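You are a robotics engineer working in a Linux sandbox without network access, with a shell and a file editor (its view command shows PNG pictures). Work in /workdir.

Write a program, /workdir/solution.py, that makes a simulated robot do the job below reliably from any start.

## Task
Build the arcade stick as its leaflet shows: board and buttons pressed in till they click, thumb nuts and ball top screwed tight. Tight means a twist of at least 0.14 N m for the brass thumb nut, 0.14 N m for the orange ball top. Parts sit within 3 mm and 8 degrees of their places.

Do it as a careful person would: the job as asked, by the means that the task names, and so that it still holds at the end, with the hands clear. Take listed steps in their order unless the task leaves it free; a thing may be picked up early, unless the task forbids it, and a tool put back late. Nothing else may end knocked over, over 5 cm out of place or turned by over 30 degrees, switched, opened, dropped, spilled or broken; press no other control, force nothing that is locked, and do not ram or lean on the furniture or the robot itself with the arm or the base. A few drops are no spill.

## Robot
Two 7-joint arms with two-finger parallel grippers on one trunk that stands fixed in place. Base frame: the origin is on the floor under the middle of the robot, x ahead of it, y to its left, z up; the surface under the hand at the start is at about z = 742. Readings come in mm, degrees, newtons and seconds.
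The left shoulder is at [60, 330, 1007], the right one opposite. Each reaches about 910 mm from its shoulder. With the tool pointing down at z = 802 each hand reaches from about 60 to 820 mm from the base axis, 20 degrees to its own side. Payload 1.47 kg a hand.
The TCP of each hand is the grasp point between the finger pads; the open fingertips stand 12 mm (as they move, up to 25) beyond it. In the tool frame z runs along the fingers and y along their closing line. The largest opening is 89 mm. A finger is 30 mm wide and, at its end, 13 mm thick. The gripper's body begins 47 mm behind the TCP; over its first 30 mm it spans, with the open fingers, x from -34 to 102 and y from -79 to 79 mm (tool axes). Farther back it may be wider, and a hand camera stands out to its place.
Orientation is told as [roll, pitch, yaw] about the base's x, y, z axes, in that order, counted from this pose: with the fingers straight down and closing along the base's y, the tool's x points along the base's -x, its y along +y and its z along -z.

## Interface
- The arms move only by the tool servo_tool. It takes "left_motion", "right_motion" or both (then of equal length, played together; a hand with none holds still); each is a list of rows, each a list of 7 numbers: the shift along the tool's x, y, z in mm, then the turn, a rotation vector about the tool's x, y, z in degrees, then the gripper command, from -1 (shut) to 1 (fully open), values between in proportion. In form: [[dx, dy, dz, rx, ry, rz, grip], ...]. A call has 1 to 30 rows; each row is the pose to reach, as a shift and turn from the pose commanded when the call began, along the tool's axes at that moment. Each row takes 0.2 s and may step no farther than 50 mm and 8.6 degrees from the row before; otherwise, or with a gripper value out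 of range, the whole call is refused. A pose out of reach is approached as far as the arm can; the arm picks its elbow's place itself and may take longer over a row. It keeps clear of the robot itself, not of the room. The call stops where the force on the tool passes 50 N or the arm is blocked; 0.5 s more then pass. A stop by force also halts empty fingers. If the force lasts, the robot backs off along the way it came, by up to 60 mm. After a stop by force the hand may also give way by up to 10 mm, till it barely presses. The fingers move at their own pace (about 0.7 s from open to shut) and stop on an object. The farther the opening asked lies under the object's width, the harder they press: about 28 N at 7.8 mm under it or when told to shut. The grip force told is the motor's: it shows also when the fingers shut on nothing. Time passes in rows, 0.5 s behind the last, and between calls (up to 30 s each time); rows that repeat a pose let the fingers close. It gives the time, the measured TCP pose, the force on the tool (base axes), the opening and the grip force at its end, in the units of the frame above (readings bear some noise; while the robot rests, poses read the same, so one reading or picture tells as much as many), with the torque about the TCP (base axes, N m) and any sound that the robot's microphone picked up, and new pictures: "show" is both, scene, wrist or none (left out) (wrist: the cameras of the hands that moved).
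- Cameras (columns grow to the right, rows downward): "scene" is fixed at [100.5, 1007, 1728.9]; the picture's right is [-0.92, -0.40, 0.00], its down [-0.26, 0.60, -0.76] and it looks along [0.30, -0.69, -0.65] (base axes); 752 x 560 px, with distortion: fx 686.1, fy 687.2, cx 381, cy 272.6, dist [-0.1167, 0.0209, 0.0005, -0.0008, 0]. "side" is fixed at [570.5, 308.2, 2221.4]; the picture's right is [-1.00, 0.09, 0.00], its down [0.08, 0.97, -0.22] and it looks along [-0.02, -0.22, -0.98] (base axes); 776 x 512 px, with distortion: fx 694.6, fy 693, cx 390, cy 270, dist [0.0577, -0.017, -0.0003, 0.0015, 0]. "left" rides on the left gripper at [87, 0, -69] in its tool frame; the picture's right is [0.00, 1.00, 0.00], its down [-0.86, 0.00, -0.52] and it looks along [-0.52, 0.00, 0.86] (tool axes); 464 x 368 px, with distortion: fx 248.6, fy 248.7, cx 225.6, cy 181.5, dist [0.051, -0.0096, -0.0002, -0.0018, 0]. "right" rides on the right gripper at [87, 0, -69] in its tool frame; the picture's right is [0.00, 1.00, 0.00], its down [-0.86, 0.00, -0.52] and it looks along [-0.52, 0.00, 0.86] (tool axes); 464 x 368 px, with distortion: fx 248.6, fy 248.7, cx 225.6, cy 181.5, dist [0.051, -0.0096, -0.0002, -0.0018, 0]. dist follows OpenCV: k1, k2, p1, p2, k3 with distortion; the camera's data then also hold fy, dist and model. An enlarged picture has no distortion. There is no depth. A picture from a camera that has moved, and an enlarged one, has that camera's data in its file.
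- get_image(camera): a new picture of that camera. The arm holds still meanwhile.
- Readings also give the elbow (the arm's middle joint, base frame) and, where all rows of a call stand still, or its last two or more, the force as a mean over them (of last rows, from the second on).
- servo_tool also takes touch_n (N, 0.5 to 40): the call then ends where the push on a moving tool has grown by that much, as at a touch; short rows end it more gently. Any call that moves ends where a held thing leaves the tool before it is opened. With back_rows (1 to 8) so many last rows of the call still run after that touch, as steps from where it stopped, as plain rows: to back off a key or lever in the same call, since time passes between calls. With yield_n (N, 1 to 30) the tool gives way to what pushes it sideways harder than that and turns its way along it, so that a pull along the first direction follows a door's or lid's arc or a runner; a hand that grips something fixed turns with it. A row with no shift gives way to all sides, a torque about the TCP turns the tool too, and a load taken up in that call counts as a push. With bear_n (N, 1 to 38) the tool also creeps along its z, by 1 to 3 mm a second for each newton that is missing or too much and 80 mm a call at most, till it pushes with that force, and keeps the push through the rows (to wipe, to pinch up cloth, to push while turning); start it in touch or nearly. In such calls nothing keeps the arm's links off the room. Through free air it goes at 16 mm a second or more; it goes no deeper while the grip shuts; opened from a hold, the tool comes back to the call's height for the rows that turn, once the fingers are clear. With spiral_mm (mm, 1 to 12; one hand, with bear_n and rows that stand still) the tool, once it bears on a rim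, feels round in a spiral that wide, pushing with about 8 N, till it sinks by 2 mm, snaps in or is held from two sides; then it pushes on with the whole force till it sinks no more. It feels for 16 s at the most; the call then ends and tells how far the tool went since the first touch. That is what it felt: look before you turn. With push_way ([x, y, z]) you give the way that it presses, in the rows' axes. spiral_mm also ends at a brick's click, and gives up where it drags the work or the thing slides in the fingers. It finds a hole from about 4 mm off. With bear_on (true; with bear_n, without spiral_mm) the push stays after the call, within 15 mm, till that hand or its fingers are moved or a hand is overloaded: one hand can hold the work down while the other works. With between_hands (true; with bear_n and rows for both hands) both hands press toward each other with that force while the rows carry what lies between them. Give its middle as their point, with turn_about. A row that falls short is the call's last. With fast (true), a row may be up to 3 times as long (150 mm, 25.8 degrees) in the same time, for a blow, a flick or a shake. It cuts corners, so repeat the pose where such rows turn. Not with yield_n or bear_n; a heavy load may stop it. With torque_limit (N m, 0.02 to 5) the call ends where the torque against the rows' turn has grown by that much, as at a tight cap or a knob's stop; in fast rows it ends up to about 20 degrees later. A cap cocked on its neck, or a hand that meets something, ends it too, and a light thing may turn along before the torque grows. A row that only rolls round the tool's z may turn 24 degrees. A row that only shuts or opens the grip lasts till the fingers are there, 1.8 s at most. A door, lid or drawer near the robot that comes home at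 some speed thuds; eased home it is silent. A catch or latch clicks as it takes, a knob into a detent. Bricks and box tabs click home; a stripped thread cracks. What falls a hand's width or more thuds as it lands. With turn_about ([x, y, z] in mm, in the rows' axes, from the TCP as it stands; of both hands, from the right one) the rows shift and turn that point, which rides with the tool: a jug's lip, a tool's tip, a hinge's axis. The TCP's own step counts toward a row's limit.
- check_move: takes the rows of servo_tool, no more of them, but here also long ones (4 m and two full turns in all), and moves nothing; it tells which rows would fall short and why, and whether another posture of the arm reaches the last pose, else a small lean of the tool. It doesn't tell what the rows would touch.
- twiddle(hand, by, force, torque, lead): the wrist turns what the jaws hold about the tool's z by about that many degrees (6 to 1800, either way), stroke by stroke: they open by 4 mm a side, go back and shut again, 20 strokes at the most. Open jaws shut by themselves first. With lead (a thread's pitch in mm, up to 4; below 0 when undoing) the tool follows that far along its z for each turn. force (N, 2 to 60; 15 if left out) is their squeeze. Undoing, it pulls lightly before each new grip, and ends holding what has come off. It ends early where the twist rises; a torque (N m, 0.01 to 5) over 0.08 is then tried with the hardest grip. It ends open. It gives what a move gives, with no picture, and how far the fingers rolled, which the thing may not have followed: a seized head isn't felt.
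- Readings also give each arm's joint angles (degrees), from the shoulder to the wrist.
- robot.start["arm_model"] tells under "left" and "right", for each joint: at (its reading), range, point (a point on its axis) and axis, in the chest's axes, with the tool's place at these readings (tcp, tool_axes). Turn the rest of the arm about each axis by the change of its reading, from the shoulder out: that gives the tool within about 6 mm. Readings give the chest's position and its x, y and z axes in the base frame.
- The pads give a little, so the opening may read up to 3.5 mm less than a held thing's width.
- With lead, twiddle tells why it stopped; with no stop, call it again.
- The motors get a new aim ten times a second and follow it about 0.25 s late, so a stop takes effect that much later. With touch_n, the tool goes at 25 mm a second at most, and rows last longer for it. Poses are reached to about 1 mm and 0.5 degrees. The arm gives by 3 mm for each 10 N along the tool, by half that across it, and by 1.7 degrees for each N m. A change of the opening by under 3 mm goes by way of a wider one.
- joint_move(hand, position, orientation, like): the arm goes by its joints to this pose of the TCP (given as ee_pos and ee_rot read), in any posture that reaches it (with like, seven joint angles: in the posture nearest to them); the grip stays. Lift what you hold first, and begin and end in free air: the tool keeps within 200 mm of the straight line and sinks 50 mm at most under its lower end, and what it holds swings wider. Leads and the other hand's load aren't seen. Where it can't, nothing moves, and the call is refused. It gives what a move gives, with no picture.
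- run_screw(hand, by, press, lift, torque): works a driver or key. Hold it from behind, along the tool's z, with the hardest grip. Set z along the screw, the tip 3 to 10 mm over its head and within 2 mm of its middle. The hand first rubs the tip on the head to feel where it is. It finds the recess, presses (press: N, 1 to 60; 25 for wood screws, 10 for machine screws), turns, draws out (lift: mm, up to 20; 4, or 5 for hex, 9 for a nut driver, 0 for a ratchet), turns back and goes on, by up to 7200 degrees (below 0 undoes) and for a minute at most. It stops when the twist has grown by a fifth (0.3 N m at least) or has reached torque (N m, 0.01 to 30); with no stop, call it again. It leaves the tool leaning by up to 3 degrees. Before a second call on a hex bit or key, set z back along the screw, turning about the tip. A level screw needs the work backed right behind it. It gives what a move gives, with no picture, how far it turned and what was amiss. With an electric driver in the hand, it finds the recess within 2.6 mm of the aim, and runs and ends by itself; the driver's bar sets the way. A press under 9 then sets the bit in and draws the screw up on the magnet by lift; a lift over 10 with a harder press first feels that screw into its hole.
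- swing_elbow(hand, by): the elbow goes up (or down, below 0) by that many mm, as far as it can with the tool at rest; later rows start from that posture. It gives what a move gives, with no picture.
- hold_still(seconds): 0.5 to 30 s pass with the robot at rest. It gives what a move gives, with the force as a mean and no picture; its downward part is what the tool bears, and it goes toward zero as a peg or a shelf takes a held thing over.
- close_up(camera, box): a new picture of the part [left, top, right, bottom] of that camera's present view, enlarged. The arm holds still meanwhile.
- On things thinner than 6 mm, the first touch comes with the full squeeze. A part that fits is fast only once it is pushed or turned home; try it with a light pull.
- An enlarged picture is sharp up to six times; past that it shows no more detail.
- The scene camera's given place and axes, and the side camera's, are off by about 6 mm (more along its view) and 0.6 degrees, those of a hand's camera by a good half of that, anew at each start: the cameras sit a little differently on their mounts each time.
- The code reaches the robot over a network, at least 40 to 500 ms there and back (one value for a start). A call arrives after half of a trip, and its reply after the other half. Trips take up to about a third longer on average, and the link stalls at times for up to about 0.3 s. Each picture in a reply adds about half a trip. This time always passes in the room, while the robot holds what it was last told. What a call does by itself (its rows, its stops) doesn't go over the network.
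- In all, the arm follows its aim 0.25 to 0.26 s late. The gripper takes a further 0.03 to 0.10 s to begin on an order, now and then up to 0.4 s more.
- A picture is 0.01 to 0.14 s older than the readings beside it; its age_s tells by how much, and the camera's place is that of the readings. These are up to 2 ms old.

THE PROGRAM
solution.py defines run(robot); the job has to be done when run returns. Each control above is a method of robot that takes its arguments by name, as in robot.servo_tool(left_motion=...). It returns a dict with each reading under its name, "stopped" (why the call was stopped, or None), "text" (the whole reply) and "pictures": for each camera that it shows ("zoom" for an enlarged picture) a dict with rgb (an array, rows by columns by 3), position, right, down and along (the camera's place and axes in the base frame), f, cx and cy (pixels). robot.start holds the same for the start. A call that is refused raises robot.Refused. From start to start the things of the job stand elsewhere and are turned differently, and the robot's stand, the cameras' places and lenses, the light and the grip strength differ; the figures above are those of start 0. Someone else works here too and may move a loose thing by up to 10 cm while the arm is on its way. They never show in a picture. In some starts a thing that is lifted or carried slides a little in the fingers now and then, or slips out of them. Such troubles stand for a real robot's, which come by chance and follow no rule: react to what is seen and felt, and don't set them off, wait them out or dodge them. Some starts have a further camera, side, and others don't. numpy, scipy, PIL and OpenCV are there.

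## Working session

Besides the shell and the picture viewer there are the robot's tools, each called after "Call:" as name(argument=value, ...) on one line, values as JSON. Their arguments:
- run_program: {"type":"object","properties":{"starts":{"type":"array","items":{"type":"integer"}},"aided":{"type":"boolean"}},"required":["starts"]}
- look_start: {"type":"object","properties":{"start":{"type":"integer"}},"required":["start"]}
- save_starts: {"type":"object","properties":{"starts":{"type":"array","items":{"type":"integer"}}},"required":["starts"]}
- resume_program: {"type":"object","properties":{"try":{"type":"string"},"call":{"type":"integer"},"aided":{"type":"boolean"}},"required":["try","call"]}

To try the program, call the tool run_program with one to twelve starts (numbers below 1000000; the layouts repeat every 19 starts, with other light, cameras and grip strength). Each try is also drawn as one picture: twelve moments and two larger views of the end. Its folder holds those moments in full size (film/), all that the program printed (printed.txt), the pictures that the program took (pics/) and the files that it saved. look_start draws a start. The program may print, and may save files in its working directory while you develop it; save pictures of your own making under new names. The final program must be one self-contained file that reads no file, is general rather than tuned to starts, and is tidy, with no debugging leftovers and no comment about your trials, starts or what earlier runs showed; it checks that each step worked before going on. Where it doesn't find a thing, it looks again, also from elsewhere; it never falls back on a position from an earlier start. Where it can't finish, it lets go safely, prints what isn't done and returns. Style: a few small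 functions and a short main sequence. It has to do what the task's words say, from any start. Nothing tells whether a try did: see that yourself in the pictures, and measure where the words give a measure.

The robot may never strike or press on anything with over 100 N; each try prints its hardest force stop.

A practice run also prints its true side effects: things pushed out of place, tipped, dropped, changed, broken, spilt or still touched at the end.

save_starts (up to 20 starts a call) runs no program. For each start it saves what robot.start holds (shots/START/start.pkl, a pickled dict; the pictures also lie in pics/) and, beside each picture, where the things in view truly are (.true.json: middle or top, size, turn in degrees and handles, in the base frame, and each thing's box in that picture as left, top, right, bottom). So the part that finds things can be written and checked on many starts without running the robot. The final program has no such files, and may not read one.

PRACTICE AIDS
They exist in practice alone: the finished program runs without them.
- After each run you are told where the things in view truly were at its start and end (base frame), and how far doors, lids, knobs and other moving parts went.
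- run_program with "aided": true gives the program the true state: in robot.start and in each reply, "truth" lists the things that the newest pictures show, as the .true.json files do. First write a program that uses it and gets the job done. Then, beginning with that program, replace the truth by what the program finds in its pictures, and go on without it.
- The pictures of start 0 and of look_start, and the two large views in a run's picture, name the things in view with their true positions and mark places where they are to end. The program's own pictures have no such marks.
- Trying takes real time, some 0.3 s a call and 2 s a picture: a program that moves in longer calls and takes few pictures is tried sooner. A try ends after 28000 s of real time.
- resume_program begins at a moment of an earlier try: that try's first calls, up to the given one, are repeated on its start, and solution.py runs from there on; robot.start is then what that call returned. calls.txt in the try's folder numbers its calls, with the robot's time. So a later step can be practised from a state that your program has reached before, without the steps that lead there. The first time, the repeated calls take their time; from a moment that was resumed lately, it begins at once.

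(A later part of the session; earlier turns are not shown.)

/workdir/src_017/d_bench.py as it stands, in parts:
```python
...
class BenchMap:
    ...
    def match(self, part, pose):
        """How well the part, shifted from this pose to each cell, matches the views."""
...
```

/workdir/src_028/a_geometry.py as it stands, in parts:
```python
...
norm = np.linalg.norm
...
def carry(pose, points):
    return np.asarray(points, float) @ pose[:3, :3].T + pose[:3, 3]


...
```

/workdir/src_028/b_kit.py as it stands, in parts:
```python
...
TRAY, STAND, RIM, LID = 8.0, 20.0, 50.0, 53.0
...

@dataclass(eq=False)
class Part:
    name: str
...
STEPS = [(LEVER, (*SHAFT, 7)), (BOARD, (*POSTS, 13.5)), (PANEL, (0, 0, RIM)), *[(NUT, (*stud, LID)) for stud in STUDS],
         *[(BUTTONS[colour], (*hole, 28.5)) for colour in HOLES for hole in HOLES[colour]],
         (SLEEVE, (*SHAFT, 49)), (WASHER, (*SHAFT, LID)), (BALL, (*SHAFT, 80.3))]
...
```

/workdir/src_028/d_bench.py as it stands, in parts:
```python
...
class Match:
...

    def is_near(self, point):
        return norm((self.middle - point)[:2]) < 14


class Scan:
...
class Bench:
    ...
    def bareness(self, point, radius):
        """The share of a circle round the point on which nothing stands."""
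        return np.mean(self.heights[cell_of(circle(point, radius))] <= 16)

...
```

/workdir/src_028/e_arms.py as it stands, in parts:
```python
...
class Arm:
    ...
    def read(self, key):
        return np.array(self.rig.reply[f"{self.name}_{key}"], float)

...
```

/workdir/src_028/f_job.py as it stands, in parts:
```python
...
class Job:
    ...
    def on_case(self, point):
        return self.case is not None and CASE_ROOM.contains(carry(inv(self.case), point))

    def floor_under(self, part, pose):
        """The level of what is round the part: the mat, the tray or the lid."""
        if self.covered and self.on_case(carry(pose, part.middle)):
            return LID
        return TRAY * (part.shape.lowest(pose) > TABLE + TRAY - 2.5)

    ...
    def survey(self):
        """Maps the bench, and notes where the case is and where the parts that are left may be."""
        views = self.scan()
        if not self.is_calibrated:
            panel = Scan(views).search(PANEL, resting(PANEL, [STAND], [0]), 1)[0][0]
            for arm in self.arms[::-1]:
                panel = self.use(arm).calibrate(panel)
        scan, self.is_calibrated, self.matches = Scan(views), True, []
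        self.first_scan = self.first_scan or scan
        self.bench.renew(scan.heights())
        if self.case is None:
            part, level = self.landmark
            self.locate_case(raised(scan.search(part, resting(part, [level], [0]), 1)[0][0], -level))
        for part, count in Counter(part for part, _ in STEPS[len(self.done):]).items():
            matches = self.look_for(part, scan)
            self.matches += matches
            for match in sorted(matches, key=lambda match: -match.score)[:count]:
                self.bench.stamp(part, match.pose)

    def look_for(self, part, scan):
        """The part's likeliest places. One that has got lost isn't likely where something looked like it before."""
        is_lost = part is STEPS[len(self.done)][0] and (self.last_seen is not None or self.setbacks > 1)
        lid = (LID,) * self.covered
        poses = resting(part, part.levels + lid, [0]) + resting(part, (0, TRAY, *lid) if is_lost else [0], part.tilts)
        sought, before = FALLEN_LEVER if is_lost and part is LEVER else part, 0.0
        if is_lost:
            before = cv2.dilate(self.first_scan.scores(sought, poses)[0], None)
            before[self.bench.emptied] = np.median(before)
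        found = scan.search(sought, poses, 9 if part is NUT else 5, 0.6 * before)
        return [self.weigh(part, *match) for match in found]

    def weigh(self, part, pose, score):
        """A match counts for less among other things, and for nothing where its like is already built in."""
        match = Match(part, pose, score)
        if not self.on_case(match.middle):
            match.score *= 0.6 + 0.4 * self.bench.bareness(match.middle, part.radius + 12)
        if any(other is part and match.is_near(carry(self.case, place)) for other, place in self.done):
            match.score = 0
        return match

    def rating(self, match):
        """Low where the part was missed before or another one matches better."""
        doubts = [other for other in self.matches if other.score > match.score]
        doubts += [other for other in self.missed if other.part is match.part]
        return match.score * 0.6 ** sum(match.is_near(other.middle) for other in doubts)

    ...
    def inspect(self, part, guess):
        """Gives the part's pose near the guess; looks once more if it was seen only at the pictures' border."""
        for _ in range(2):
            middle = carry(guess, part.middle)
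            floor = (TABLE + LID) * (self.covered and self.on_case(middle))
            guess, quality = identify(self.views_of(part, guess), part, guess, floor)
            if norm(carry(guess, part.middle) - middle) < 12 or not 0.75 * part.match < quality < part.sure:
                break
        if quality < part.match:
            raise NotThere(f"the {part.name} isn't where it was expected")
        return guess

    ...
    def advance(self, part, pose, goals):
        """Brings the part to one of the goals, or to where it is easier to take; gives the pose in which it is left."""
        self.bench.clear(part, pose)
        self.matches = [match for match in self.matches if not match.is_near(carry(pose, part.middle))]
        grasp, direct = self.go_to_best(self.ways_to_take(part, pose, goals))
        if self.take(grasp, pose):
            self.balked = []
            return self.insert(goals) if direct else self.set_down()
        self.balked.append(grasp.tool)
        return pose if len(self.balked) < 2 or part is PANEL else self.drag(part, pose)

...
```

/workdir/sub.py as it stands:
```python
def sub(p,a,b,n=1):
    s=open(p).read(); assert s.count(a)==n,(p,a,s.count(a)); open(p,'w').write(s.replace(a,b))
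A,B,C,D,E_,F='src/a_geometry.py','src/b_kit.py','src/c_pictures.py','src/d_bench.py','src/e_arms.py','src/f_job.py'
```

```bash
cd /workdir && cat src/e_arms.py; grep -l "case has moved" runs/*/log.txt | tail; 
```

```text
# ---------------------------------------------------------------- the arms

TRAVEL = TABLE + 150       # the hands cross the bench at this height,
FRONT = 530                # and no farther out than this, since tall things stand at its back
TWIST = 0.2


class Setback(Exception):
    """Something didn't work, and may be tried again."""


class NotThere(Setback):
    """A close look didn't show the part."""


class Rig:
    """The robot, with its latest readings and whether it has heard a part click home and not pop out again."""

    def __init__(self, robot):
        self.robot, self.reply, self.clicked = robot, robot.start, False

    def call(self, control, **arguments):
        self.reply = self.ask(control, **arguments)
        return self.reply

    def ask(self, control, **arguments):
        try:
            reply = getattr(self.robot, control)(**arguments)
        except self.robot.Refused as refusal:
            raise Setback(f"{control} was refused: {refusal}")
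        for sound in re.findall("heard.*(snap|click|pop)", reply["text"]):
            self.clicked = sound != "pop"
        return reply


class Arm:
    def __init__(self, rig, name):
        start = rig.robot.start
        self.rig, self.name, self.side, self.grip = rig, name, 1 if name == "left" else -1, 1.0
        self.shoulder = np.add(start["chest position"], start["arm_model"][name]["point"][0])
        self.rest = self.wound(self.shoulder + (290, self.side * 190, 0), 70)
        self.lens = lens = start["pictures"][name]
        camera = frame(lens["position"])
        camera[:3, :3] = np.array([lens["right"], lens["down"], lens["along"]]).T
        self.mount, self.gains = inv(self.pose) @ nudged(camera), white_balance(lens["rgb"])

    def read(self, key):
        return np.array(self.rig.reply[f"{self.name}_{key}"], float)

    @property
    def pose(self):
        return tool_pose(self.read("ee_pos"), *self.read("ee_rot")[::-1])

    @property
    def opening(self):
        return float(self.read("opening"))

    @property
    def is_twisted(self):
        return any(abs(self.read("joint angles")[[0, 2, 4]]) > (120, 80, 50))

    @property
    def is_parked(self):
        return self.is_at(self.rest) and all(abs(self.read("joint angles")[[2, 4]]) < 25)

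    def is_at(self, pose):
        return norm((self.pose - pose)[:3, 3]) < 6 and norm(turn_of(inv(pose) @ self.pose)) < 3

    # Planning

    def bearing(self, point):
        x, y, _ = point - self.shoulder
        return np.degrees(np.arctan2(y, x))

    def winding(self, tool):
        """How far the wrist is wound in this pose, from 0 to 360 degrees. It can't turn through 0."""
        return self.side * (heading_of(tool) - self.bearing(carry(tool, WRIST))) % 360

    def wound(self, tcp, winding):
        return tool_pose(tcp, self.bearing(tcp) + self.side * winding)

    def strain(self, tool):
        """A cost that grows as the pose, or the one over it, nears the arm's limits."""
        wrist = carry(tool, WRIST) + max(0, TRAVEL - tool[2, 3]) * UP - self.shoulder
        along, winding = wrist @ tool[:3, 2], self.winding(tool)
        stretch = np.hypot(np.sqrt(wrist @ wrist - along ** 2) - 76, along)
        beyond = np.array([(stretch - 600) / 35, (55 - winding) / 25, (winding - 270) / 42,
                           (280 - norm(wrist[:2])) / 100, (190 - wrist[0]) / 80]).clip(0)
        return np.inf if beyond.max() > 1.6 else 20 * beyond @ beyond + abs(winding - 100) / 40

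    def route(self, start, goal):
        """Up, back to the front of the bench, across the way round that the wrist allows, out and down."""
        tops = [raised(pose, max(0, TRAVEL - pose[2, 3])) for pose in (start, goal)]
        ends = [nudged(top, (min(0, FRONT - top[0, 3]), 0, 0)) for top in tops]
        windings = [self.winding(start), self.winding(goal)]
        if np.allclose(start, self.pose):
            joint = 180 + self.read("joint angles")[6]
            windings[0] = joint + wrap(windings[0] - joint)
        swing = self.bearing(carry(goal, WRIST)) - self.bearing(carry(start, WRIST))
        turn = self.side * (windings[1] - windings[0]) + swing
        lean = turn_of(inv(nudged(start, turn=turn * UP)) @ goal)
        across = [nudged(ends[0], share * (ends[1] - ends[0])[:3, 3], share * turn * UP) @ frame(turn=share * lean)
                  for share in (0, 1 / 3, 2 / 3, 1)]
        return [tops[0], *across, tops[1], goal]

    def motion(self, poses):
        """The poses as rows, with turns that run on past half a circle."""
        rows, turn, back = [], 0, inv(self.pose)
        for pose in poses:
            short = turn_of(back @ pose)
            turn = min(short, short * (1 - 360 / (norm(short) + 1e-9)), key=lambda way: norm(way - turn))
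            rows.append(np.r_[(back @ pose)[:3, 3], turn, self.grip].tolist())
        return {self.name + "_motion": rows}

    def can_visit(self, goals, may_unwind):
        """Whether the hand gets to the goals in turn, if need be after the arm has taken another posture."""
        poses = sum((self.route(a, b) for a, b in zip([self.pose, *goals], goals)), [])
        text = self.rig.ask("check_move", **self.motion(poses))["text"]
        if may_unwind and "another posture" in text and not self.is_parked:
            self.park()
            return self.can_visit(goals, False)
        return "every row is in reach" in text

    # Moving

    def play(self, poses, **options):
        return self.rig.call("servo_tool", **self.motion(poses), **options)["stopped"]

    def move(self, *poses, step=45.0, **options):
        """Moves through the poses; gives the reason if it was stopped."""
        while poses:
            path = glide(self.pose, poses, step)
            path, poses = path[:20], path[20:]
            stopped = self.play(path if poses else path + path[-1:], **options)
            if stopped:
                return stopped

    def travel(self, goal, **options):
        *across, goal = self.route(self.pose, goal)
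        stopped = self.move(*across, *glide(across[-1], [goal], 20), **options)
        stopped = stopped or (not self.is_at(goal) and self.move(goal, touch_n=10))
        if stopped or not self.is_at(goal):
            raise Setback(f"the {self.name} hand didn't get there: {stopped or 'out of reach'}")

    def park(self):
        """Goes out of the way, in an unwound posture."""
        if not self.is_at(self.rest):
            self.move(*self.route(self.pose, self.rest))
        if not self.is_at(self.rest):
            self.move(raised(self.pose, self.rest[2, 3] - self.pose[2, 3]))
        if not self.is_parked:
            posture = [10 * self.side - 30, -25, 0, 135, 0, 70, -110]
            self.rig.call("joint_move", hand=self.name, position=self.rest[:3, 3].tolist(),
                          orientation=[0, 0, heading_of(self.rest)], like=posture)

    def settle(self, pose, tolerance):
        """Comes down onto the pose in short steps, each of which takes out some of the last one's sideways error."""
        for k in range(4, -1, -1):
            aim = nudged(pose, 0.6 * k * UP + (k < 4) * 0.3 * (self.pose - pose)[:3, 3] * (1, 1, 0))
            if self.move(aim, step=12, touch_n=8) or norm((self.pose - pose)[:2, 3]) < tolerance:
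                break

    def lower(self, pose, force):
        """Goes straight down to the pose's height, or till it touches; gives how far above that it ends."""
        self.move(raised(self.pose, pose[2, 3] - self.pose[2, 3]), step=3, touch_n=force)
        return self.pose[2, 3] - pose[2, 3]

    def bear(self, force, **options):
        self.play([self.pose] * 6, bear_n=force, **options)

    def feel_in(self, pose, slack, gently):
        """Lowers what it holds to the pose, feeling round if it catches; tells whether it came within the slack."""
        if gently:
            self.lower(pose, 4)
        elif all(self.lower(pose, force) > slack and self.opening > 3 for force in (5, 12)):
            self.bear(8, spiral_mm=3, push_way=(-UP @ self.pose[:3, :3]).tolist())
        return self.pose[2, 3] - pose[2, 3] <= slack

    # The fingers

    def set_opening(self, width):
        self.grip = float(np.clip(2 * width / 88.8 - 1, -1, 1))

    def work_fingers(self, width):
        self.set_opening(width)
        self.play([self.pose])

    def let_go(self):
        self.work_fingers(self.opening + 10)
        self.move(raised(self.pose, 25), step=8)

    def twiddle(self, by, **options):
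        """Turns what is in the jaws; tells whether the twist rose as high as it should."""
        text = self.rig.call("twiddle", hand=self.name, by=by, **options)["text"]
        slipped = re.search(r"strokes slip, at about ([\d.]*\d) N m", text)
        return "rose to the torque" in text or bool(slipped) and float(slipped[1]) > 0.9 * TWIST

    def tighten(self, lead):
        """Screws down what is in the jaws; tells whether it came tight twice running."""
        options = dict(force=20, lead=lead, torque=TWIST)
        return any(self.twiddle(1440, **options) and self.twiddle(180, **options) for _ in range(4))

    # The camera

    def facing(self, point, distance, yaw, pitch=0.0):
        """The tool's pose from which its camera has the point in the middle of the picture."""
        return centred(tool_pose(point, yaw, pitch), carry(self.mount, distance * UP), point)

    def look(self, point=None, radius=np.inf):
        """A picture of the whole view, or of the given radius round the point."""
        lens, size = self.lens, np.array(self.lens["rgb"].shape[1::-1])
        local = UP if point is None else carry(inv(self.pose @ self.mount), point)
        flat = local[:2] / local[2]
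        middle = (lens["f"] * flat * (1 + lens["dist"][0] * flat @ flat) + [lens["cx"], lens["cy"]]) / size
        half = np.clip(lens["f"] * radius / local[2] / size[1], 1 / 12, 1 / 2)
        middle = np.clip(middle, half, 1 - half)
        box = np.round(np.r_[(middle - half) * size, (middle + half) * size]).astype(int).tolist()
        return View(self.rig.ask("close_up", camera=self.name, box=box)["pictures"]["zoom"], self)

    def look_at(self, part, pose):
        return self.look(carry(pose, part.middle), max(part.radius, part.height / 2) + 14)

    def calibrate(self, panel):
        """Looks at the panel from many sides to learn how the camera sits on the hand; gives the panel's pose."""
        views, spots = [], [(0, 0, 3)] * 2 + [(-50, -15, 3)] * 3 + [(20, -20, 3), (0, 0, 3)]
        stands = [(320, 60, 0, 130, 80), (320, 60, 0, 130, -80), (175, 60, 0, 55, 0), (250, 140, 15, 85, 0),
                  (175, 230, 0, 55, 0), (175, 230, 0, 55, 0), (300, 230, 0, 130, -60)]
        for point, (distance, winding, pitch, radius, aside) in zip(carry(panel, spots), stands):
            bearing = self.bearing(point)
            aim = carry(upright(point, bearing), (0, aside, 0))
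            self.move(*self.route(self.pose, self.facing(aim, distance, bearing + self.side * winding, pitch)))
            views.append(self.look(point, radius))
        panel, quality = fit_mount(views, panel, spots)
        if quality <= 0.6:
            raise Setback(f"the {self.name} camera doesn't see the panel where it was")
        return panel


runs/018_start14/log.txt
runs/018_start5/log.txt
runs/018_start6/log.txt
runs/018_start7/log.txt
runs/019_start20/log.txt
runs/019_start28/log.txt
runs/019_start34/log.txt
runs/019_start36/log.txt
```

```bash
cd /workdir && cat > ed15.py <<'EOF'
exec(open('sub.py').read())
sub(F, '''    def floor_under(self, part, pose):''', '''    def is_built_in(self, part, pose):
        """Whether an earlier step has put one of its like just there."""
        return any(other is part and is_near(carry(pose, part.middle), carry(self.case, place))
                   for other, place in self.done)

    def floor_under(self, part, pose):''')
sub(F, '''            matches = self.look_for(part, scan)
''', '''            matches = self.look_for(part, scan, self.is_lost(part, count))
''')
sub(F, '''    def look_for(self, part, scan):
        """The part's likeliest places. One that has got lost isn't likely where something looked like it before."""
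        is_lost = part is STEPS[len(self.done)][0] and (self.last_seen is not None or self.setbacks > 1)
        lid = (LID,) * self.covered
''', '''    def is_lost(self, part, count):
        """Whether the part, of which so many are left, is to be sought in new places. Now and then it isn't."""
        was_handled = count == 1 and self.last_seen is not None
        return part is STEPS[len(self.done)][0] and (was_handled or self.setbacks > count) and self.setbacks % 4 > 0

    def look_for(self, part, scan, is_lost):
        """The part's likeliest places. One that has got lost isn't likely where something looked like it before."""
        lid = (LID,) * self.covered
''')
sub(F, '''        match = Match(part, pose, score)
        if not self.on_case(match.middle):
            match.score *= 0.6 + 0.4 * self.bench.bareness(match.middle, part.radius + 12)
        if any(other is part and match.is_near(carry(self.case, place)) for other, place in self.done):
            match.score = 0
        return match
''', '''        match = Match(part, pose, 0 if self.is_built_in(part, pose) else score)
        if not self.on_case(match.middle):
            match.score *= 0.6 + 0.4 * self.bench.bareness(match.middle, part.radius + 12)
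        return match
''')
sub(F, '''sum(match.is_near(other.middle) for other in doubts)''', '''sum(is_near(match.middle, other.middle) for other in doubts)''')
sub(F, '''if not match.is_near(carry(pose, part.middle))]''', '''if not is_near(match.middle, carry(pose, part.middle))]''')
sub(F, '''        if quality < part.match:
            raise NotThere''', '''        if quality < part.match or self.is_built_in(part, guess):
            raise NotThere''')
sub(D, '''
    def is_near(self, point):
        return norm((self.middle - point)[:2]) < 14
''', '')
sub(D, '''@dataclass(eq=False)
class Match:''', '''def is_near(point, other):
    return norm((point - other)[:2]) < 14


@dataclass(eq=False)
class Match:''')
EOF
python3 ed15.py && diff -r src_028 src; grep -n "look_for\|is_near" hooks.py mock.py offl.py; cat build.py; cat src/a_geometry.py | head -40
```

```text
diff -r src_028/d_bench.py src/d_bench.py
12a13,16
> def is_near(point, other):
>     return norm((point - other)[:2]) < 14
> 
> 
23,25d26
< 
<     def is_near(self, point):
<         return norm((self.middle - point)[:2]) < 14
diff -r src_028/f_job.py src/f_job.py
120a121,125
>     def is_built_in(self, part, pose):
>         """Whether an earlier step has put one of its like just there."""
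>         return any(other is part and is_near(carry(pose, part.middle), carry(self.case, place))
>                    for other, place in self.done)
> 
183c188
<             matches = self.look_for(part, scan)
---
>             matches = self.look_for(part, scan, self.is_lost(part, count))
188c193,198
<     def look_for(self, part, scan):
---
>     def is_lost(self, part, count):
>         """Whether the part, of which so many are left, is to be sought in new places. Now and then it isn't."""
>         was_handled = count == 1 and self.last_seen is not None
>         return part is STEPS[len(self.done)][0] and (was_handled or self.setbacks > count) and self.setbacks % 4 > 0
> 
>     def look_for(self, part, scan, is_lost):
190d199
<         is_lost = part is STEPS[len(self.done)][0] and (self.last_seen is not None or self.setbacks > 1)
202c211
<         match = Match(part, pose, score)
---
>         match = Match(part, pose, 0 if self.is_built_in(part, pose) else score)
205,206d213
<         if any(other is part and match.is_near(carry(self.case, place)) for other, place in self.done):
<             match.score = 0
213c220
<         return match.score * 0.6 ** sum(match.is_near(other.middle) for other in doubts)
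---
>         return match.score * 0.6 ** sum(is_near(match.middle, other.middle) for other in doubts)
236c243
<         if quality < part.match:
---
>         if quality < part.match or self.is_built_in(part, guess):
274c281
<         self.matches = [match for match in self.matches if not match.is_near(carry(pose, part.middle))]
---
>         self.matches = [match for match in self.matches if not is_near(match.middle, carry(pose, part.middle))]
import glob,sys,pickle
s=''.join(open(f).read() for f in sorted(glob.glob('/workdir/src/*.py'))).rstrip('\n')+'\n'
if len(sys.argv)>1:
    L=[pickle.load(open(f'/workdir/shots/{k}/start.pkl','rb'))['left_ee_pos'] for k in range(19)]
    s+=open('/workdir/hooks.py').read()+f'LAYOUTS={L}\n'
    if sys.argv[1]!='-': s+=open(sys.argv[1]).read()
open('/workdir/solution.py','w').write(s)
import re
from collections import Counter
from contextlib import suppress
from dataclasses import dataclass, replace
from functools import cached_property
from itertools import combinations, product

import cv2
import numpy as np
from scipy.optimize import least_squares
from scipy.spatial.transform import Rotation

UP = np.array([0.0, 0.0, 1.0])
CAMERA, WRIST = (87, 0, -69), (0, 0, -247)      # in the tool's frame
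inv = np.linalg.inv
norm = np.linalg.norm


# ---------------------------------------------------------------- geometry

def unit(v):
    return np.asarray(v, float) / norm(v)


def wrap(angle, period=360.0):
    return (angle + period / 2) % period - period / 2


def frame(origin=(0, 0, 0), turn=(0, 0, 0)):
    """A pose as a 4 x 4 matrix, from its origin and a rotation vector in degrees."""
    pose = np.eye(4)
    pose[:3, :3], pose[:3, 3] = Rotation.from_rotvec(np.array(turn, float), degrees=True).as_matrix(), origin
    return pose


def upright(origin, yaw=0.0):
    return frame(origin, yaw * UP)


def turn_of(pose):
```

```bash
cd /workdir && cat hooks.py; cat sm.py
```

```text
# ======== development hooks
import time, pickle, traceback, sys
np.set_printoptions(suppress=True,linewidth=200,precision=1)
LOG=open('log.txt','w'); T0=time.time(); NK=[0]; RIG=[None]; LIMIT=[9000]; JOB=[None]
class TimeUp(BaseException): pass
def log(*a): print(*a,file=LOG,flush=True)
def P(pose): return f'{pose[:3,3].round(2).tolist()} yaw {yaw_of(pose):.1f} tilt {tilt_of(pose):.1f}'
def extra(r): return ' | '.join(l for l in r['text'].split('\n') if not re.match(r'(left|right)_|chest|t:|(left|right) joints|stops so far',l))
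def draw(v,E=None,s=1.0):
    im=v.rgb.copy()
    if E is not None and len(E):
      for u,w in v.project(E[:,:3]):
        if abs(u)<3000 and abs(w)<3000: cv2.circle(im,(int(u*16),int(w*16)),12,(255,0,255),-1,cv2.LINE_AA,4)
    return im[...,::-1]
def pack(v): return dict(rgb=cv2.imencode('.jpg',v.rgb,[cv2.IMWRITE_JPEG_QUALITY,96,cv2.IMWRITE_JPEG_SAMPLING_FACTOR,cv2.IMWRITE_JPEG_SAMPLING_FACTOR_444])[1],f=v.f,centre=v.centre,tool=v.tool,opening=v.opening,arm=v.arm.name,mount=v.arm.mount,gains=v.arm.gains)
def keep(tag,views,part,guess,pose,q,**more):
    NK[0]+=1; name=f'k{NK[0]:03d}_{tag}_{part.name.split()[0]}'
    cv2.imwrite(name+'.jpg',np.hstack([draw(v,placed(pose,v.outline(part.shape,pose))) for v in views]))
    pickle.dump(dict(views=[pack(v) for v in views],part=part.name,guess=guess,pose=pose,q=q,**more),open(name+'.pkl','wb'))
    c=JOB[0].case if JOB[0] else None
    rel=f' in case {(inv(c)@pose)[:3,3].round(1).tolist()}' if c is not None and JOB[0].on_case(pose[:3,3]+5*UP) else ''
    log(f'  {name} q {q:.2f} {P(pose)} moved {(pose-guess)[:3,3].round(2).tolist()}{rel}')
def _wrap():
    global identify,track,free_fits
    ask0,id0,track0,bf0,init0=Rig.ask,identify,track,free_fits,Setback.__init__
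    def ask(self,control,**a):
        if time.time()-T0>LIMIT[0]: raise TimeUp()
        RIG[0]=self; r=ask0(self,control,**a)
        if control=='close_up': return r
        if control=='check_move':
            if 'every row' not in r['text']: log('    check',list(a)[0][:5],r['text'][:230].replace('\n',' '))
            return r
        h=a.get('hand') or list(a)[0].split('_')[0]; who='<'.join(f.name for f in traceback.extract_stack()[-2:-8:-1] if f.name not in('call','play','move','ask','best','<genexpr>'))
        log(f"    t{r['t']:.0f} [{time.time()-T0:.0f}] {h[0]} {who[:34]} {r[h+'_ee_pos']} {r[h+'_ee_rot']} F{r[h+'_force']} o{r[h+'_opening']} j{np.round(r[h+'_joint angles']).astype(int).tolist()} {extra(r)}")
        return r
    Rig.ask=ask
    def identify(views,part,guess,floor):
        pose,q=id0(views,part,guess,floor); keep('id',views,part,guess,pose,q,floor=floor); return pose,q
    def track(view,part,guess,*a):
        pose,q=track0(view,part,guess,*a); keep(sys._getframe(1).f_code.co_name,[view],part,guess,pose,q); return pose,q
    def free_fits(views,part,guesses,floor=0):
        fits=bf0(views,part,guesses,floor); pose,q=max(fits,key=lambda f:f[1])
        if sys._getframe(1).f_code.co_name=='check_grasp': log(f'      free q {q:.2f} {P(pose)} moved {(pose-guesses[0])[:3,3].round(2).tolist()}')
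        return fits
    def init(self,*a): log('SETBACK',*a); init0(self,*a)
    Setback.__init__=init
    scan0,survey0,mount0,cal0,best0=Job.scan,Job.survey,Job.mount,Arm.calibrate,Job.go_to_best
    def scan(self):
        JOB[0]=self; views=scan0(self); NK[0]+=1; self.sname=f'k{NK[0]:03d}_survey'; pickle.dump(dict(views=[pack(v) for v in views]),open(self.sname+'0.pkl','wb')); return views
    def survey(self):
        try: survey0(self)
        finally:
            if self.is_calibrated:
                pickle.dump(dict(mounts={a.name:a.mount for a in self.arms},case=self.case,done=len(self.done)),open(self.sname+'1.pkl','wb'))
                cv2.imwrite(self.sname+'.png',cv2.applyColorMap(np.uint8(np.sqrt(self.bench.heights.clip(0,300)/300)*255),cv2.COLORMAP_TURBO)[::-1,::-1])
                for part in dict.fromkeys(m.part for m in self.matches): log(' found',part.name,[(m.pose[:3,3].round().astype(int).tolist(),round(tilt_of(m.pose)),round(float(m.score),2)) for m in self.matches if m.part is part])
    def mount(self,part,place):
        log(f'STEP {len(self.done)} {part.name} {place} t{self.rig.reply["t"]:.0f} [{time.time()-T0:.0f}] cpu {time.process_time():.0f}'); mount0(self,part,place); log('DONE',part.name,'case',P(self.case))
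    def calibrate(self,panel):
        m=self.mount; log('calibrate',self.name,P(panel)); look0=self.look; V=[]
        self.look=lambda *a:(V.append(look0(*a)),V[-1])[1]
        p=panel
        try: p=cal0(self,panel)
        finally:
            del self.look
            if V: keep('cal',V,PANEL,panel,p,0,mount0=m)
        log('calibrated',P(p),'mount',(inv(m)@self.mount)[:3,3],turn_of(inv(m)@self.mount)); return p
    def best(self,options):
        options=list(options); o=sorted(options,key=lambda o:o[0]); log('   options',sys._getframe(1).f_code.co_name,[(round(min(9999,float(x[0]))),x[1].name[0],round(heading_of(x[2][0])),round(180-tilt_of(x[2][0])),*([x[3][1]] if isinstance(x[3],tuple) else [])) for x in o[:4]]); return best0(self,options)
    Job.scan,Job.survey,Job.mount,Arm.calibrate,Job.go_to_best=scan,survey,mount,calibrate,best
_wrap()
_run=run
def run(robot):
    s=min(range(19),key=lambda k:norm(np.subtract(LAYOUTS[k],robot.start['left_ee_pos']))); log('layout',s)
    variant(s,robot)
    try: _run(robot)
    except TimeUp: log('TIME UP'); print('time up at step',len(JOB[0].done))
    except Exception: log(traceback.format_exc()); print(traceback.format_exc()[-400:])
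    log(f'END t{RIG[0].reply["t"]:.0f} [{time.time()-T0:.0f}] cpu {time.process_time():.0f}')
def variant(s,robot): pass
import re,glob,sys
for f in sorted(glob.glob('runs/%s_start*/log.txt'%sys.argv[1]),key=lambda f:int(f.split('start')[1].split('/')[0])):
    out=[];cur=None
    for l in open(f):
        if l.startswith('STEP'): w=l.split(); out.append(' '+w[1]+w[2][0]+':'); continue
        if not out: out.append('pre:')
        if l.startswith('SETBACK'): out.append('!')
        elif l.startswith('DONE'): pass
        elif re.match(r'    t\d+ ',l):
            who=l.split()[3]
            if 'heard' in l:
                h=re.search(r'heard: ([^|\n]*)',l)[1].strip(); out.append({'snap':'*' if 'press' in who else '+'}.get(h,'<'+h+'>'))
            if who.startswith('bear<feel'): out.append('S')
            elif who.startswith('insert<'): out.append('R')
            elif who.startswith('lower<set_down'): out.append('D')
            elif who.startswith('joint') or (who.startswith('park') and 'joint' in l): out.append('J')
            elif who.startswith('twiddle'): out.append('('+re.search(r'rolled: ([-\d]+)',l)[1]+('T' if 'rose to the torque' in l else 's' if 'slip' in l else '?' if 'stopped:' in l else '')+')')
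            elif 'stopped' in l and not who.startswith(('lower<feel','lower<press')): out.append('['+who.split('<')[0]+'<'+(who.split('<')+[''])[1][:5]+']')
    print(f.split('/')[1][9:],''.join(out))
```

```bash
cd /workdir && cat > ed16.py <<'EOF'
exec(open('sub.py').read())
sub(F, '''            matches = self.look_for(part, scan, self.is_lost(part, count))
''', '''            matches = self.look_for(part, scan)
''')
sub(F, '''    def is_lost(self, part, count):
        """Whether the part, of which so many are left, is to be sought in new places. Now and then it isn't."""
        was_handled = count == 1 and self.last_seen is not None
        return part is STEPS[len(self.done)][0] and (was_handled or self.setbacks > count) and self.setbacks % 4 > 0

    def look_for(self, part, scan, is_lost):
        """The part's likeliest places. One that has got lost isn't likely where something looked like it before."""
        lid = (LID,) * self.covered
''', '''    def is_lost(self, part):
        """Whether the part is to be sought in new places. Every fourth time the old ones get their turn again."""
        has_strayed = self.last_seen is not None or self.setbacks > 1
        return part is STEPS[len(self.done)][0] and has_strayed and self.setbacks % 4 > 0

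    def look_for(self, part, scan):
        """The part's likeliest places. One that has got lost isn't likely where something looked like it before."""
        is_lost, lid = self.is_lost(part), (LID,) * self.covered
''')
EOF
python3 ed16.py && diff -r src_028 src; python3 build.py - && OMP_NUM_THREADS=1 OPENBLAS_NUM_THREADS=1 python3 mock.py 5 | tail -5; grep -c Traceback /tmp/m/log.txt; grep "^STEP\|^DONE\|SETBACK" /tmp/m/log.txt | tail -8
```

```text
diff -r src_028/d_bench.py src/d_bench.py
12a13,16
> def is_near(point, other):
>     return norm((point - other)[:2]) < 14
> 
> 
23,25d26
< 
<     def is_near(self, point):
<         return norm((self.middle - point)[:2]) < 14
diff -r src_028/f_job.py src/f_job.py
120a121,125
>     def is_built_in(self, part, pose):
>         """Whether an earlier step has put one of its like just there."""
>         return any(other is part and is_near(carry(pose, part.middle), carry(self.case, place))
>                    for other, place in self.done)
> 
187a193,197
>     def is_lost(self, part):
>         """Whether the part is to be sought in new places. Every fourth time the old ones get their turn again."""
>         has_strayed = self.last_seen is not None or self.setbacks > 1
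>         return part is STEPS[len(self.done)][0] and has_strayed and self.setbacks % 4 > 0
> 
190,191c200
<         is_lost = part is STEPS[len(self.done)][0] and (self.last_seen is not None or self.setbacks > 1)
<         lid = (LID,) * self.covered
---
>         is_lost, lid = self.is_lost(part), (LID,) * self.covered
202c211
<         match = Match(part, pose, score)
---
>         match = Match(part, pose, 0 if self.is_built_in(part, pose) else score)
205,206d213
<         if any(other is part and match.is_near(carry(self.case, place)) for other, place in self.done):
<             match.score = 0
213c220
<         return match.score * 0.6 ** sum(match.is_near(other.middle) for other in doubts)
---
>         return match.score * 0.6 ** sum(is_near(match.middle, other.middle) for other in doubts)
236c243
<         if quality < part.match:
---
>         if quality < part.match or self.is_built_in(part, guess):
274c281
<         self.matches = [match for match in self.matches if not match.is_near(carry(pose, part.middle))]
---
>         self.matches = [match for match in self.matches if not is_near(match.middle, carry(pose, part.middle))]
The arcade stick is built.
0
STEP 16 white button [ 6.  58.  28.5] t1084 [71] cpu 78
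DONE white button case [364.04, -235.95, 742.0] yaw 84.0 tilt 0.0
STEP 17 sleeve [-80.  -4.  49.] t1124 [73] cpu 80
DONE sleeve case [364.04, -235.95, 742.0] yaw 84.0 tilt 0.0
STEP 18 dust washer [-80.  -4.  53.] t1160 [75] cpu 82
DONE dust washer case [364.04, -235.95, 742.0] yaw 84.0 tilt 0.0
STEP 19 ball top [-80.   -4.   80.3] t1207 [78] cpu 85
DONE ball top case [364.08, -235.92, 742.0] yaw 84.0 tilt 0.0
```

```bash
cd /workdir && sed -n 40,180p src/a_geometry.py; cat src/c_pictures.py
```

```text
def turn_of(pose):
    return Rotation.from_matrix(pose[:3, :3]).as_rotvec(degrees=True)


def turn_between(start, end):
    return Rotation.align_vectors([end], [start])[0].as_rotvec(degrees=True)


def yaw_of(pose):
    return np.degrees(np.arctan2(pose[1, 0], pose[0, 0]))


def heading_of(tool):
    return np.degrees(np.arctan2(-tool[0, 1], tool[1, 1]))


def tilt_of(pose):
    return np.degrees(np.arccos(np.clip(pose[2, 2], -1, 1)))


def carry(pose, points):
    return np.asarray(points, float) @ pose[:3, :3].T + pose[:3, 3]


def nudged(pose, shift=(0, 0, 0), turn=(0, 0, 0)):
    """The pose shifted and turned about its own origin, both along the base's axes."""
    return frame(pose[:3, 3] + shift, turn) @ frame(turn=turn_of(pose))


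def raised(pose, height):
    return nudged(pose, height * UP)


def centred(pose, point, place):
    """The pose shifted so that its own point comes to the place."""
    return nudged(pose, place - carry(pose, point))


def glide(start, poses, step):
    """Poses in small steps that lead through the given ones."""
    path = []
    for last, pose in zip([start, *poses], poses):
        shift, turn = (pose - last)[:3, 3], turn_of(pose @ inv(last))
        count = int(max(norm(shift) / step, norm(turn) / 8.2)) + 1
        path += [nudged(last, share * shift, share * turn) for share in np.arange(1, count + 1) / count]
    return path


def tool_pose(tcp, yaw=0.0, pitch=0.0, roll=0.0):
    turn = Rotation.from_euler("xyz", [roll, pitch, yaw], degrees=True).as_rotvec(degrees=True)
    return frame(tcp, turn) @ frame(turn=(0, 180, 0))


def fingertip(opening):
    """How far the fingertips stand beyond the TCP."""
    return np.sqrt(55 ** 2 - (opening / 2 - 8.9) ** 2) - 30.0


# Edges are rows of a point and the edge's direction there.

def circle(centre, radius, count=24):
    a = (np.arange(count) + 0.5) * 2 * np.pi / count
    return np.c_[np.asarray(centre) + radius * np.c_[np.cos(a), np.sin(a), 0 * a], -np.sin(a), np.cos(a), 0 * a]


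def line(start, end, step):
    way = np.subtract(end, start)
    count = max(1, int(norm(way) / step))
    return np.c_[start + np.outer((np.arange(count) + 0.5) / count, way), np.tile(unit(way), (count, 1))]


def polyline(corners, z, step):
    return np.vstack([line((*a, z), (*b, z), step) for a, b in zip(corners, corners[1:])])


def rectangle(x, y, width, depth, z, step):
    signs = [(-1, -1), (1, -1), (1, 1), (-1, 1), (-1, -1)]
    return polyline([(x + a * width / 2, y + b * depth / 2) for a, b in signs], z, step)


def placed(pose, edges):
    return np.c_[carry(pose, edges[:, :3]), edges[:, 3:] @ pose[:3, :3].T]


class Shape:
    """Cylinders (x, y, radius, bottom, top), boxes (x, y, width, depth, bottom, top), spheres and drawn edges.

    Cores are boxes that show no edges."""

    def __init__(self, cylinders=(), boxes=(), spheres=(), marks=(), cores=(), step=2.0):
        self.cylinders, self.boxes, self.spheres, self.step = cylinders, [*boxes, *cores], spheres, step
        self.fixed = list(marks)
        for x, y, radius, *levels in cylinders:
            self.fixed += [circle((x, y, z), radius, max(10, int(6.3 * radius / step))) for z in levels]
        for *plan, bottom, top in boxes:
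            self.fixed += [rectangle(*plan, z, step) for z in (bottom, top)]

    def contains(self, points, margin=0.0):
        x, y, z = np.moveaxis(points, -1, 0)
        inside = np.zeros(x.shape, bool)
        for cx, cy, radius, bottom, top in self.cylinders:
            inside |= (np.hypot(x - cx, y - cy) < radius + margin) & (z > bottom - margin) & (z < top + margin)
        for cx, cy, width, depth, bottom, top in self.boxes:
            inside |= ((abs(x - cx) < width / 2 + margin) & (abs(y - cy) < depth / 2 + margin)
                       & (z > bottom - margin) & (z < top + margin))
        for height, radius in self.spheres:
            inside |= np.hypot(np.hypot(x, y), z - height) < radius + margin
        return inside

    def hides(self, points, eye, depths=np.geomspace(0.4, 90, 36)):
        way = (eye - points) / norm(eye - points, axis=1, keepdims=True)
        return self.contains(points[:, None] + way[:, None] * depths[:, None], -0.1).any(1)

    def outline(self, eye):
        """The edges that are seen from the eye."""
        edges = list(self.fixed)
        for x, y, radius, bottom, top in self.cylinders:
            bearing = np.arctan2(eye[1] - y, eye[0] - x)
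            spread = np.arccos(radius / max(radius, np.hypot(eye[0] - x, eye[1] - y)))
            for a in (bearing - spread, bearing + spread):
                at = (x + radius * np.cos(a), y + radius * np.sin(a))
                edges.append(line((*at, bottom), (*at, top), self.step))
        for height, radius in self.spheres:
            way = eye - height * UP
            share = radius / norm(way)
            facing = frame(height * UP, turn_between(UP, way))
            edges.append(placed(facing, circle((0, 0, radius * share), radius * np.sqrt(1 - share ** 2), 60)))
        edges = np.vstack(edges)
        return edges[~self.hides(edges[:, :3], eye)]

    def hull(self, pose):
        """Points that span the shape."""
        outlines = [self.outline(carry(inv(pose), pose[:3, 3] + 9000 * way)) for way in np.eye(3) if self.spheres]
        return carry(pose, np.vstack(self.fixed + outlines)[:, :3])

    def lowest(self, pose):
        return self.hull(pose)[:, 2].min()


# ---------------------------------------------------------------- pictures

def white_balance(rgb):
    """Gains for red, green and blue that give the bench's mat the same colour in each camera."""
    pixels = rgb.reshape(-1, 3).astype(float)
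    red, green, blue = pixels.T + 8
    mat = pixels[(blue > 1.04 * red) & (blue < 1.6 * red) & (green > 1.06 * red) & (green > 90)]
    gains = (146, 172, 183) / np.median(mat, axis=0) if len(mat) else np.ones(3)
    return np.float32(gains / gains.min())


def edge_images(image):
    """For four directions, how strong an edge the image has along it, up to 255."""
    dx, dy = cv2.Sobel(image, cv2.CV_32F, 1, 0), cv2.Sobel(image, cv2.CV_32F, 0, 1)
    across = np.sqrt([cv2.transform(d * d, np.ones((1, 3))) for d in (dy, 0.7 * (dy - dx), dx, 0.7 * (dy + dx))])
    return np.clip((across - 0.6 * across[[2, 3, 0, 1]]) * 2.8, 0, 255)


def direction_of(x, y):
    return np.int32(np.round(np.degrees(np.arctan2(y, x)) / 45) % 4)


class View:
    """An undistorted picture from a hand's camera."""

    def __init__(self, picture, arm):
        self.rgb, self.f = np.uint8(picture["rgb"]), picture["f"]
        self.centre = np.array([picture["cx"], picture["cy"]]) - 0.5
        self.arm, self.tool, self.opening = arm, arm.pose, arm.opening

    @property
    def camera(self):
        return self.tool @ self.arm.mount

    @property
    def eye(self):
        return self.camera[:3, 3]

    def project(self, points):
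        local = carry(inv(self.camera), points)
        return self.centre + self.f * local[..., :2] / np.maximum(local[..., 2:], 1)

    def sample(self, image, points):
        return cv2.remap(image, np.float32(self.project(points[None, :, :3])), None, cv2.INTER_NEAREST)[0]

    @cached_property
    def clear(self):
        """1 where the picture isn't hidden by the fingers."""
        mask, tip = np.zeros(self.rgb.shape[:2], np.uint8), fingertip(self.opening)
        mask[3:-3, 3:-3] = 1
        for side in (-1, 1):
            for near, far, back, front in [(-1, 7, 40, -1), (-1, 15, 40, 8), (-6, 30, 90, 34)]:
                corners = [(x, side * (self.opening / 2 + y), tip - z)
                           for x in (-16, 16) for y in (near, far) for z in (back, front)]
                cv2.fillConvexPoly(mask, cv2.convexHull(np.int32(self.project(carry(self.tool, corners)))), 0)
        return mask

    def coloured(self, colour):
        """255 where the picture has the colour."""
        hsv = cv2.cvtColor(cv2.GaussianBlur(np.minimum(self.rgb * self.arm.gains, 255), None, 0.7), cv2.COLOR_RGB2HSV)
        hsv[..., 0] -= 360 * (hsv[..., 0] > 300)
        return cv2.inRange(hsv, *np.reshape(COLOURS[colour], (3, 2)).T.astype(float))

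    def outline(self, shape, pose, floor=0.0):
        """The shape's edges above the floor that this picture shows, in the shape's own frame."""
        edges = shape.outline(carry(inv(pose), self.eye))
        points = carry(pose, edges[:, :3])
        floor = min(floor, points[:, 2].max(initial=0) - 2.5)
        return edges[(self.sample(self.clear, points) > 0) & (points[:, 2] > floor)]

    def support(self, edges, shifts, blur):
        """How well the picture shows the edges after each shift, seen with the blur in mm."""
        zoom = min(1, norm(edges[:, :3].mean(0) - self.eye) / self.f / blur)
        strength = edge_images(cv2.resize(self.rgb, None, fx=zoom, fy=zoom, interpolation=cv2.INTER_AREA))
        at, middle = self.project(edges[:, :3]), edges[:, :3].mean(0)
        ways = direction_of(*(self.project(edges[:, :3] + edges[:, 3:]) - at).T)
        pixels = np.float32((at + (self.project(middle + shifts) - self.project(middle))[:, None] + 0.5) * zoom - 0.5)
        samples = [cv2.remap(strength[way], pixels[:, ways == way], None, cv2.INTER_LINEAR) for way in set(ways)]
        return np.hstack(samples).mean(1)

    def find_edges(self, edges, reach):
        """For each edge point: the nearest sharp change of colour across it, within the reach in mm.

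        Gives its pixel, the normal, whether there is one, and the pixels in a mm."""
        scale = self.f / norm(edges[:, :3].mean(0) - self.eye)
        reach, at = max(2, round(reach * scale)), self.project(edges[:, :3])
        along = self.project(edges[:, :3] + 0.1 * edges[:, 3:]) - at
        along /= norm(along, axis=1, keepdims=True) + 1e-9
        normal, steps = along[:, ::-1] * [1, -1], np.arange(-reach - 1, reach + 1.01, 0.5)
        grid, image = at[:, None] + steps[:, None] * normal[:, None], np.float32(self.rgb)
        lines = [cv2.remap(image, np.float32(grid + side * along[:, None]), None, cv2.INTER_LINEAR,
                           borderMode=cv2.BORDER_REPLICATE) for side in (-1, 0, 1)]
        profile = sum(lines) / 3
        slope, steps = norm(profile[:, 2:] - profile[:, :-2], axis=2), steps[1:-1]
        slope = np.sqrt(np.maximum(0, slope ** 2 - (0.7 * norm(lines[2] - lines[0], axis=2)[:, 1:-1]) ** 2))
        best = (np.sqrt(slope) * np.exp(-0.4 * (steps / reach) ** 2))[:, 1:-1].argmax(1) + 1
        before, peak, after = (slope[np.arange(len(best)), best + k] for k in (-1, 0, 1))
        offset = steps[best] + 0.25 * np.clip((before - after) / np.minimum(before - 2 * peak + after, -1e-6), -2, 2)
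        good = (peak > 5) & (peak >= before) & (peak >= after)
        return at + offset[:, None] * normal, normal, good, np.full(len(at), scale)


def fit_step(model, x, reach, stiffness):
    """Moves x so that the edges of model(x), a list of (view, edges), come onto the pictures' edges."""
    found = [view.find_edges(edges, reach) for view, edges in model(x)]
    pixels, normal, good, scale = map(np.concatenate, zip(*found))

    def misses(x):
        return ((np.vstack([view.project(edges[:, :3]) for view, edges in model(x)]) - pixels) * normal).sum(1)

    miss = misses(x)
    slope = np.array([misses(x + 0.01 * e) - miss for e in np.eye(len(x))]).T / 0.01
    step, spring, reach = 0 * x, np.diag(stiffness), np.maximum(2, reach * scale)
    for width in np.geomspace(reach, np.maximum(0.5, reach / 5), 6):
        weighted = slope.T * good / (1 + ((miss + slope @ step) / width) ** 2)
        step = -np.linalg.solve(weighted @ slope + spring, weighted @ miss + spring @ x)
    return x + step, np.mean(good & (abs(miss + slope @ step) < np.maximum(1.2, 0.4 * scale)))


LEVEL = np.array([0.3, 0.3, 1e6, 1e6, 1e6, 0.3])
FREE = np.array([0.3, 0.3, 0.3, 0.05, 0.05, 0.05])


def best_shift(views, part, guess, floor, reach=8):
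    """The guess shifted to where the views show most of the part's edges, and a score for that."""
    steps = np.linspace(-reach, reach, 19)
    shifts, score = np.array(list(product(steps, steps, steps[abs(steps) <= 8 * (len(views) > 1) + 0.1]))), np.zeros(1)
    for view in views:
        edges = placed(guess, view.outline(part.shape, guess, floor))
        if len(edges):
            score = score + view.support(edges[::len(edges) // 120 + 1], shifts, reach / 10)
    return nudged(guess, shifts[score.argmax()] * score.any()), score.max()


def fit_pose(views, part, guess, stiffness, reach=1.5, floor=0.0):
    """The pose near the guess at which the part matches the views, and the share of its edges that match."""
    def pose_at(x):
        return centred(nudged(guess, turn=x[3:]), part.middle, carry(guess, part.middle) + x[:3])

    x, quality = np.zeros(6), 0.0
    for reach in np.geomspace(reach, 0.7, 6):
        seen = [(view, view.outline(part.shape, pose_at(x), floor)) for view in views]
        seen = [(view, edges) for view, edges in seen if len(edges) > 10]
        if not seen:
            return guess, 0.0
        x, quality = fit_step(lambda x: [(view, placed(pose_at(x), edges)) for view, edges in seen],
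                              x, reach, stiffness)
    return pose_at(x), quality


def track(view, part, guess, stiffness=LEVEL):
    return fit_pose([view], part, best_shift([view], part, guess, 0)[0], stiffness)


def free_fits(views, part, guesses, floor=0.0):
    """Fits from the first of the guesses as it is, and from each of them after a search round it."""
    starts = [guesses[0]] + [best_shift(views, part, pose, floor)[0] for pose in guesses]
    return [fit_pose(views, part, start, FREE, reach, floor) for start, reach in product(starts, (1.5, 4))]


def likelihood(part, pose, floor):
    """Highest for an upright pose on a known level. Only an upright part can reach below the floor, into a hole."""
    lowest, tilt = part.shape.lowest(pose) - TABLE, tilt_of(pose)
    possible = (tilt < 45 or TABLE + lowest > floor - 3) if floor else -2.5 < lowest < max(STAND, *part.levels) + 4
    is_level = min(abs(lowest - level) for level in (*part.levels, LID)) < 2
    return possible * (1 if is_level else 0.8) * (1 if tilt < 8 else 0.95)


def is_reversed(views, pose):
    """Whether a view shows the board's connectors where this pose has its plain underside."""
    strips = [placed(pose, line((-24, y, 0), (24, y, 0), 3)) for y in (-15, 15)]
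    below = [view for view in views if unit(view.eye - pose[:3, 3]) @ pose[:3, 2] < -0.3]
    return any(view.sample(view.clear & ~view.coloured("glossy green"), strip).mean() > 0.6
               for view, strip in product(below, strips))


def tumbled(part, guess, floor):
    """Poses near the guess in which a dropped part may lie, or may have caught in the lid if that is the floor."""
    if part is PANEL:
        turns = product((-20, -10, 0, 10, 20), range(-18, 19, 6), range(-10, 11, 5))
        return [raised(guess @ frame(turn=turn), lift) for turn, lift in product(turns, (-12, 0, 12))]
    ways, middle = resting(part, [0], (0, *part.tilts)), carry(guess, part.middle)
    poses = [nudged(way, (*middle[:2], floor or TABLE + TRAY / 2)) for way in ways]
    lifts = (0, part.depths[0]) if floor else ()
    return poses + [centred(way, part.middle, middle + lift * UP) for way, lift in product(ways, lifts)]


def likeliest(views, part, poses, floor):
    """The few poses that the views support best, each after a wide search round it."""
    shifted = [best_shift(views, part, pose, floor, np.clip(0.8 * part.radius, 22, 32)) for pose in poses]
    return [pose for pose, _ in sorted(shifted, key=lambda pair: -pair[1])[:16]]


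def turned_to_bush(views, pose):
    """The ball's pose with its underside turned to where the views show its brass bush, if they do."""
    ways = np.array([unit(way) for way in product(range(-8, 9), repeat=3) if 7 < norm(way) <= 8])
    middle = carry(pose, BALL.middle)
    shown = np.vstack([ways[(ways @ unit(view.eye - middle) > 0.25)
                            & (view.sample(view.coloured("bush"), middle + 16.5 * ways) > 0)] for view in views])
    if len(shown) < 6 or norm(shown.mean(0)) < 0.9:
        return pose
    return centred(frame(turn=turn_between(-UP, shown.mean(0))), BALL.middle, middle)


def identify(views, part, guess, floor):
    """The part's pose near the guess, however it lies or has caught, and the share of its edges that match."""
    def best_of(guesses):
        fits = [(*fit, likelihood(part, fit[0], floor) * (part is not BOARD or not is_reversed(views, fit[0])))
                for fit in free_fits(views, part, guesses, floor)]
        pose, quality, weight = max(fits, key=lambda fit: fit[1] * fit[2])
        return pose, quality * bool(weight)

    middle = carry(guess, part.middle)
    turns = [(0, 0, 0)] + [(180, 0, 0)] * (180 in part.tilts) + [(0, 0, 180)] * (part is BOARD)
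    pose, quality = best_of([centred(guess @ frame(turn=turn), part.middle, middle) for turn in turns])
    if quality < part.sure and part in LOOSE:
        pose, quality = best_of([pose, *likeliest(views, part, tumbled(part, guess, floor), floor)])
    if part is BALL:
        pose = turned_to_bush(views, pose)
    if tilt_of(pose) < (3 if part is PANEL else 8):
        pose = levelled(part, pose)
        pose[2, 3] = next((TABLE + z for z in part.levels if abs(TABLE + z - pose[2, 3]) < 2), pose[2, 3])
        pose = fit_pose(views, part, pose, LEVEL, 1, floor)[0]
    for colour, spots in part.spots.items():
        share = np.mean([view.sample(view.coloured(colour), placed(pose, spots)) for view in views]) / 255
        quality *= min(1, share / 0.25)
    return pose, quality


def fit_mount(views, panel, spots):
    """Fits a camera's place on its hand to views of spots on the panel. Gives the panel's pose, and the match."""
    arm, mount = views[0].arm, views[0].arm.mount
    shown = [view.project(carry(best_shift([view], PANEL, panel, 0, 24)[0], spot)) for view, spot in zip(views, spots)]

    def pose_at(x):
        arm.mount = mount @ frame(x[3:6], x[6:])
        return nudged(panel, (*x[:2], 0), x[2] * UP)

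    def misses(x):
        points = carry(pose_at(x), spots)
        offsets = [(view.project(point) - pixel) * 80 / view.f for view, point, pixel in zip(views, points, shown)]
        return np.r_[np.ravel(offsets), x / (30, 30, 1, 12, 12, 12, 0.3, 0.3, 0.3)]

    x = least_squares(misses, np.zeros(9), loss="soft_l1").x
    for reach in (6, 5, 4, 3, 2, 1.5, 1, 0.5, 0.3):
        pose = pose_at(x)
        seen = [(view, view.outline(PANEL.shape, pose)) for view in views]
        x, quality = fit_step(lambda x: [(view, placed(pose_at(x), edges)) for view, edges in seen if len(edges)],
                              x, reach, np.r_[[0.1] * 6, [10] * 3])
    return pose_at(x * (quality > 0.6)), quality
```

```bash
cd /workdir && cp -r src src_029 && python3 build.py && wc -l solution.py && python3 -c "import ast;ast.parse(open('solution.py').read());import solution;print('ok')" && awk 'length>120' solution.py | wc -l; grep -nE "open\(|pickle|imwrite|log\(|hook|TODO|debug|trial|start [0-9]|truth" solution.py; grep -n "print(" solution.py; python3 -m pyflakes solution.py 2>&1 | head; grep -l Traceback runs/02[5-8]*/log.txt
```

```text
1491 solution.py
ok
0
666:def footprint(part, pose, margin):
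695:        self.heights[footprint(part, pose, 4)] = part.shape.hull(pose)[:, 2].max() - TABLE
699:        cells, levels = footprint(CASE, case, 3), np.arange(2, 120, 3)
707:        cells, level = footprint(part, pose, 6), part.shape.lowest(pose) - TABLE
709:        self.emptied |= footprint(part, pose, 20)
1475:                print(f"Looking again: {setback}.")
1488:        print("The arcade stick is built.")
1490:        print(f"Stopped, since {setback}. Not done: {', '.join(part.name for part, _ in STEPS[len(job.done):])}.")
python3.13: No module named pyflakes
runs/025_start7/log.txt
```

```bash
cd /workdir && grep -A14 Traceback runs/025_start7/log.txt | tail -12 | cut -c1-200; grep -n "Traceback" -B2 runs/025_start7/log.txt | cut -c1-160
```

```text
Traceback (most recent call last):
  File "solution.py", line 1493, in run
    try: _run(robot)
         ~~~~^^^^^^^
  File "solution.py", line 1514, in _run
    if q<0.5: pose=j.inspect(part,guess); arm=j.arm; arm.set_opening(op); arm.travel(raised(at(pose),45))
                   ~~~~~~~~~^^^^^^^^^^^^
  File "solution.py", line 1166, in inspect
    raise NotThere(f"the {part.name} isn't where it was expected")
<run_path>.NotThere: the dust washer isn't where it was expected

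END t299 [478] cpu 54
117-  k011_id_dust q 0.00 [655.88, 152.99, 750.0] yaw 90.3 tilt 0.0 moved [-2.22, -6.1, 8.0]
118-SETBACK the dust washer isn't where it was expected
119:Traceback (most recent call last):
```

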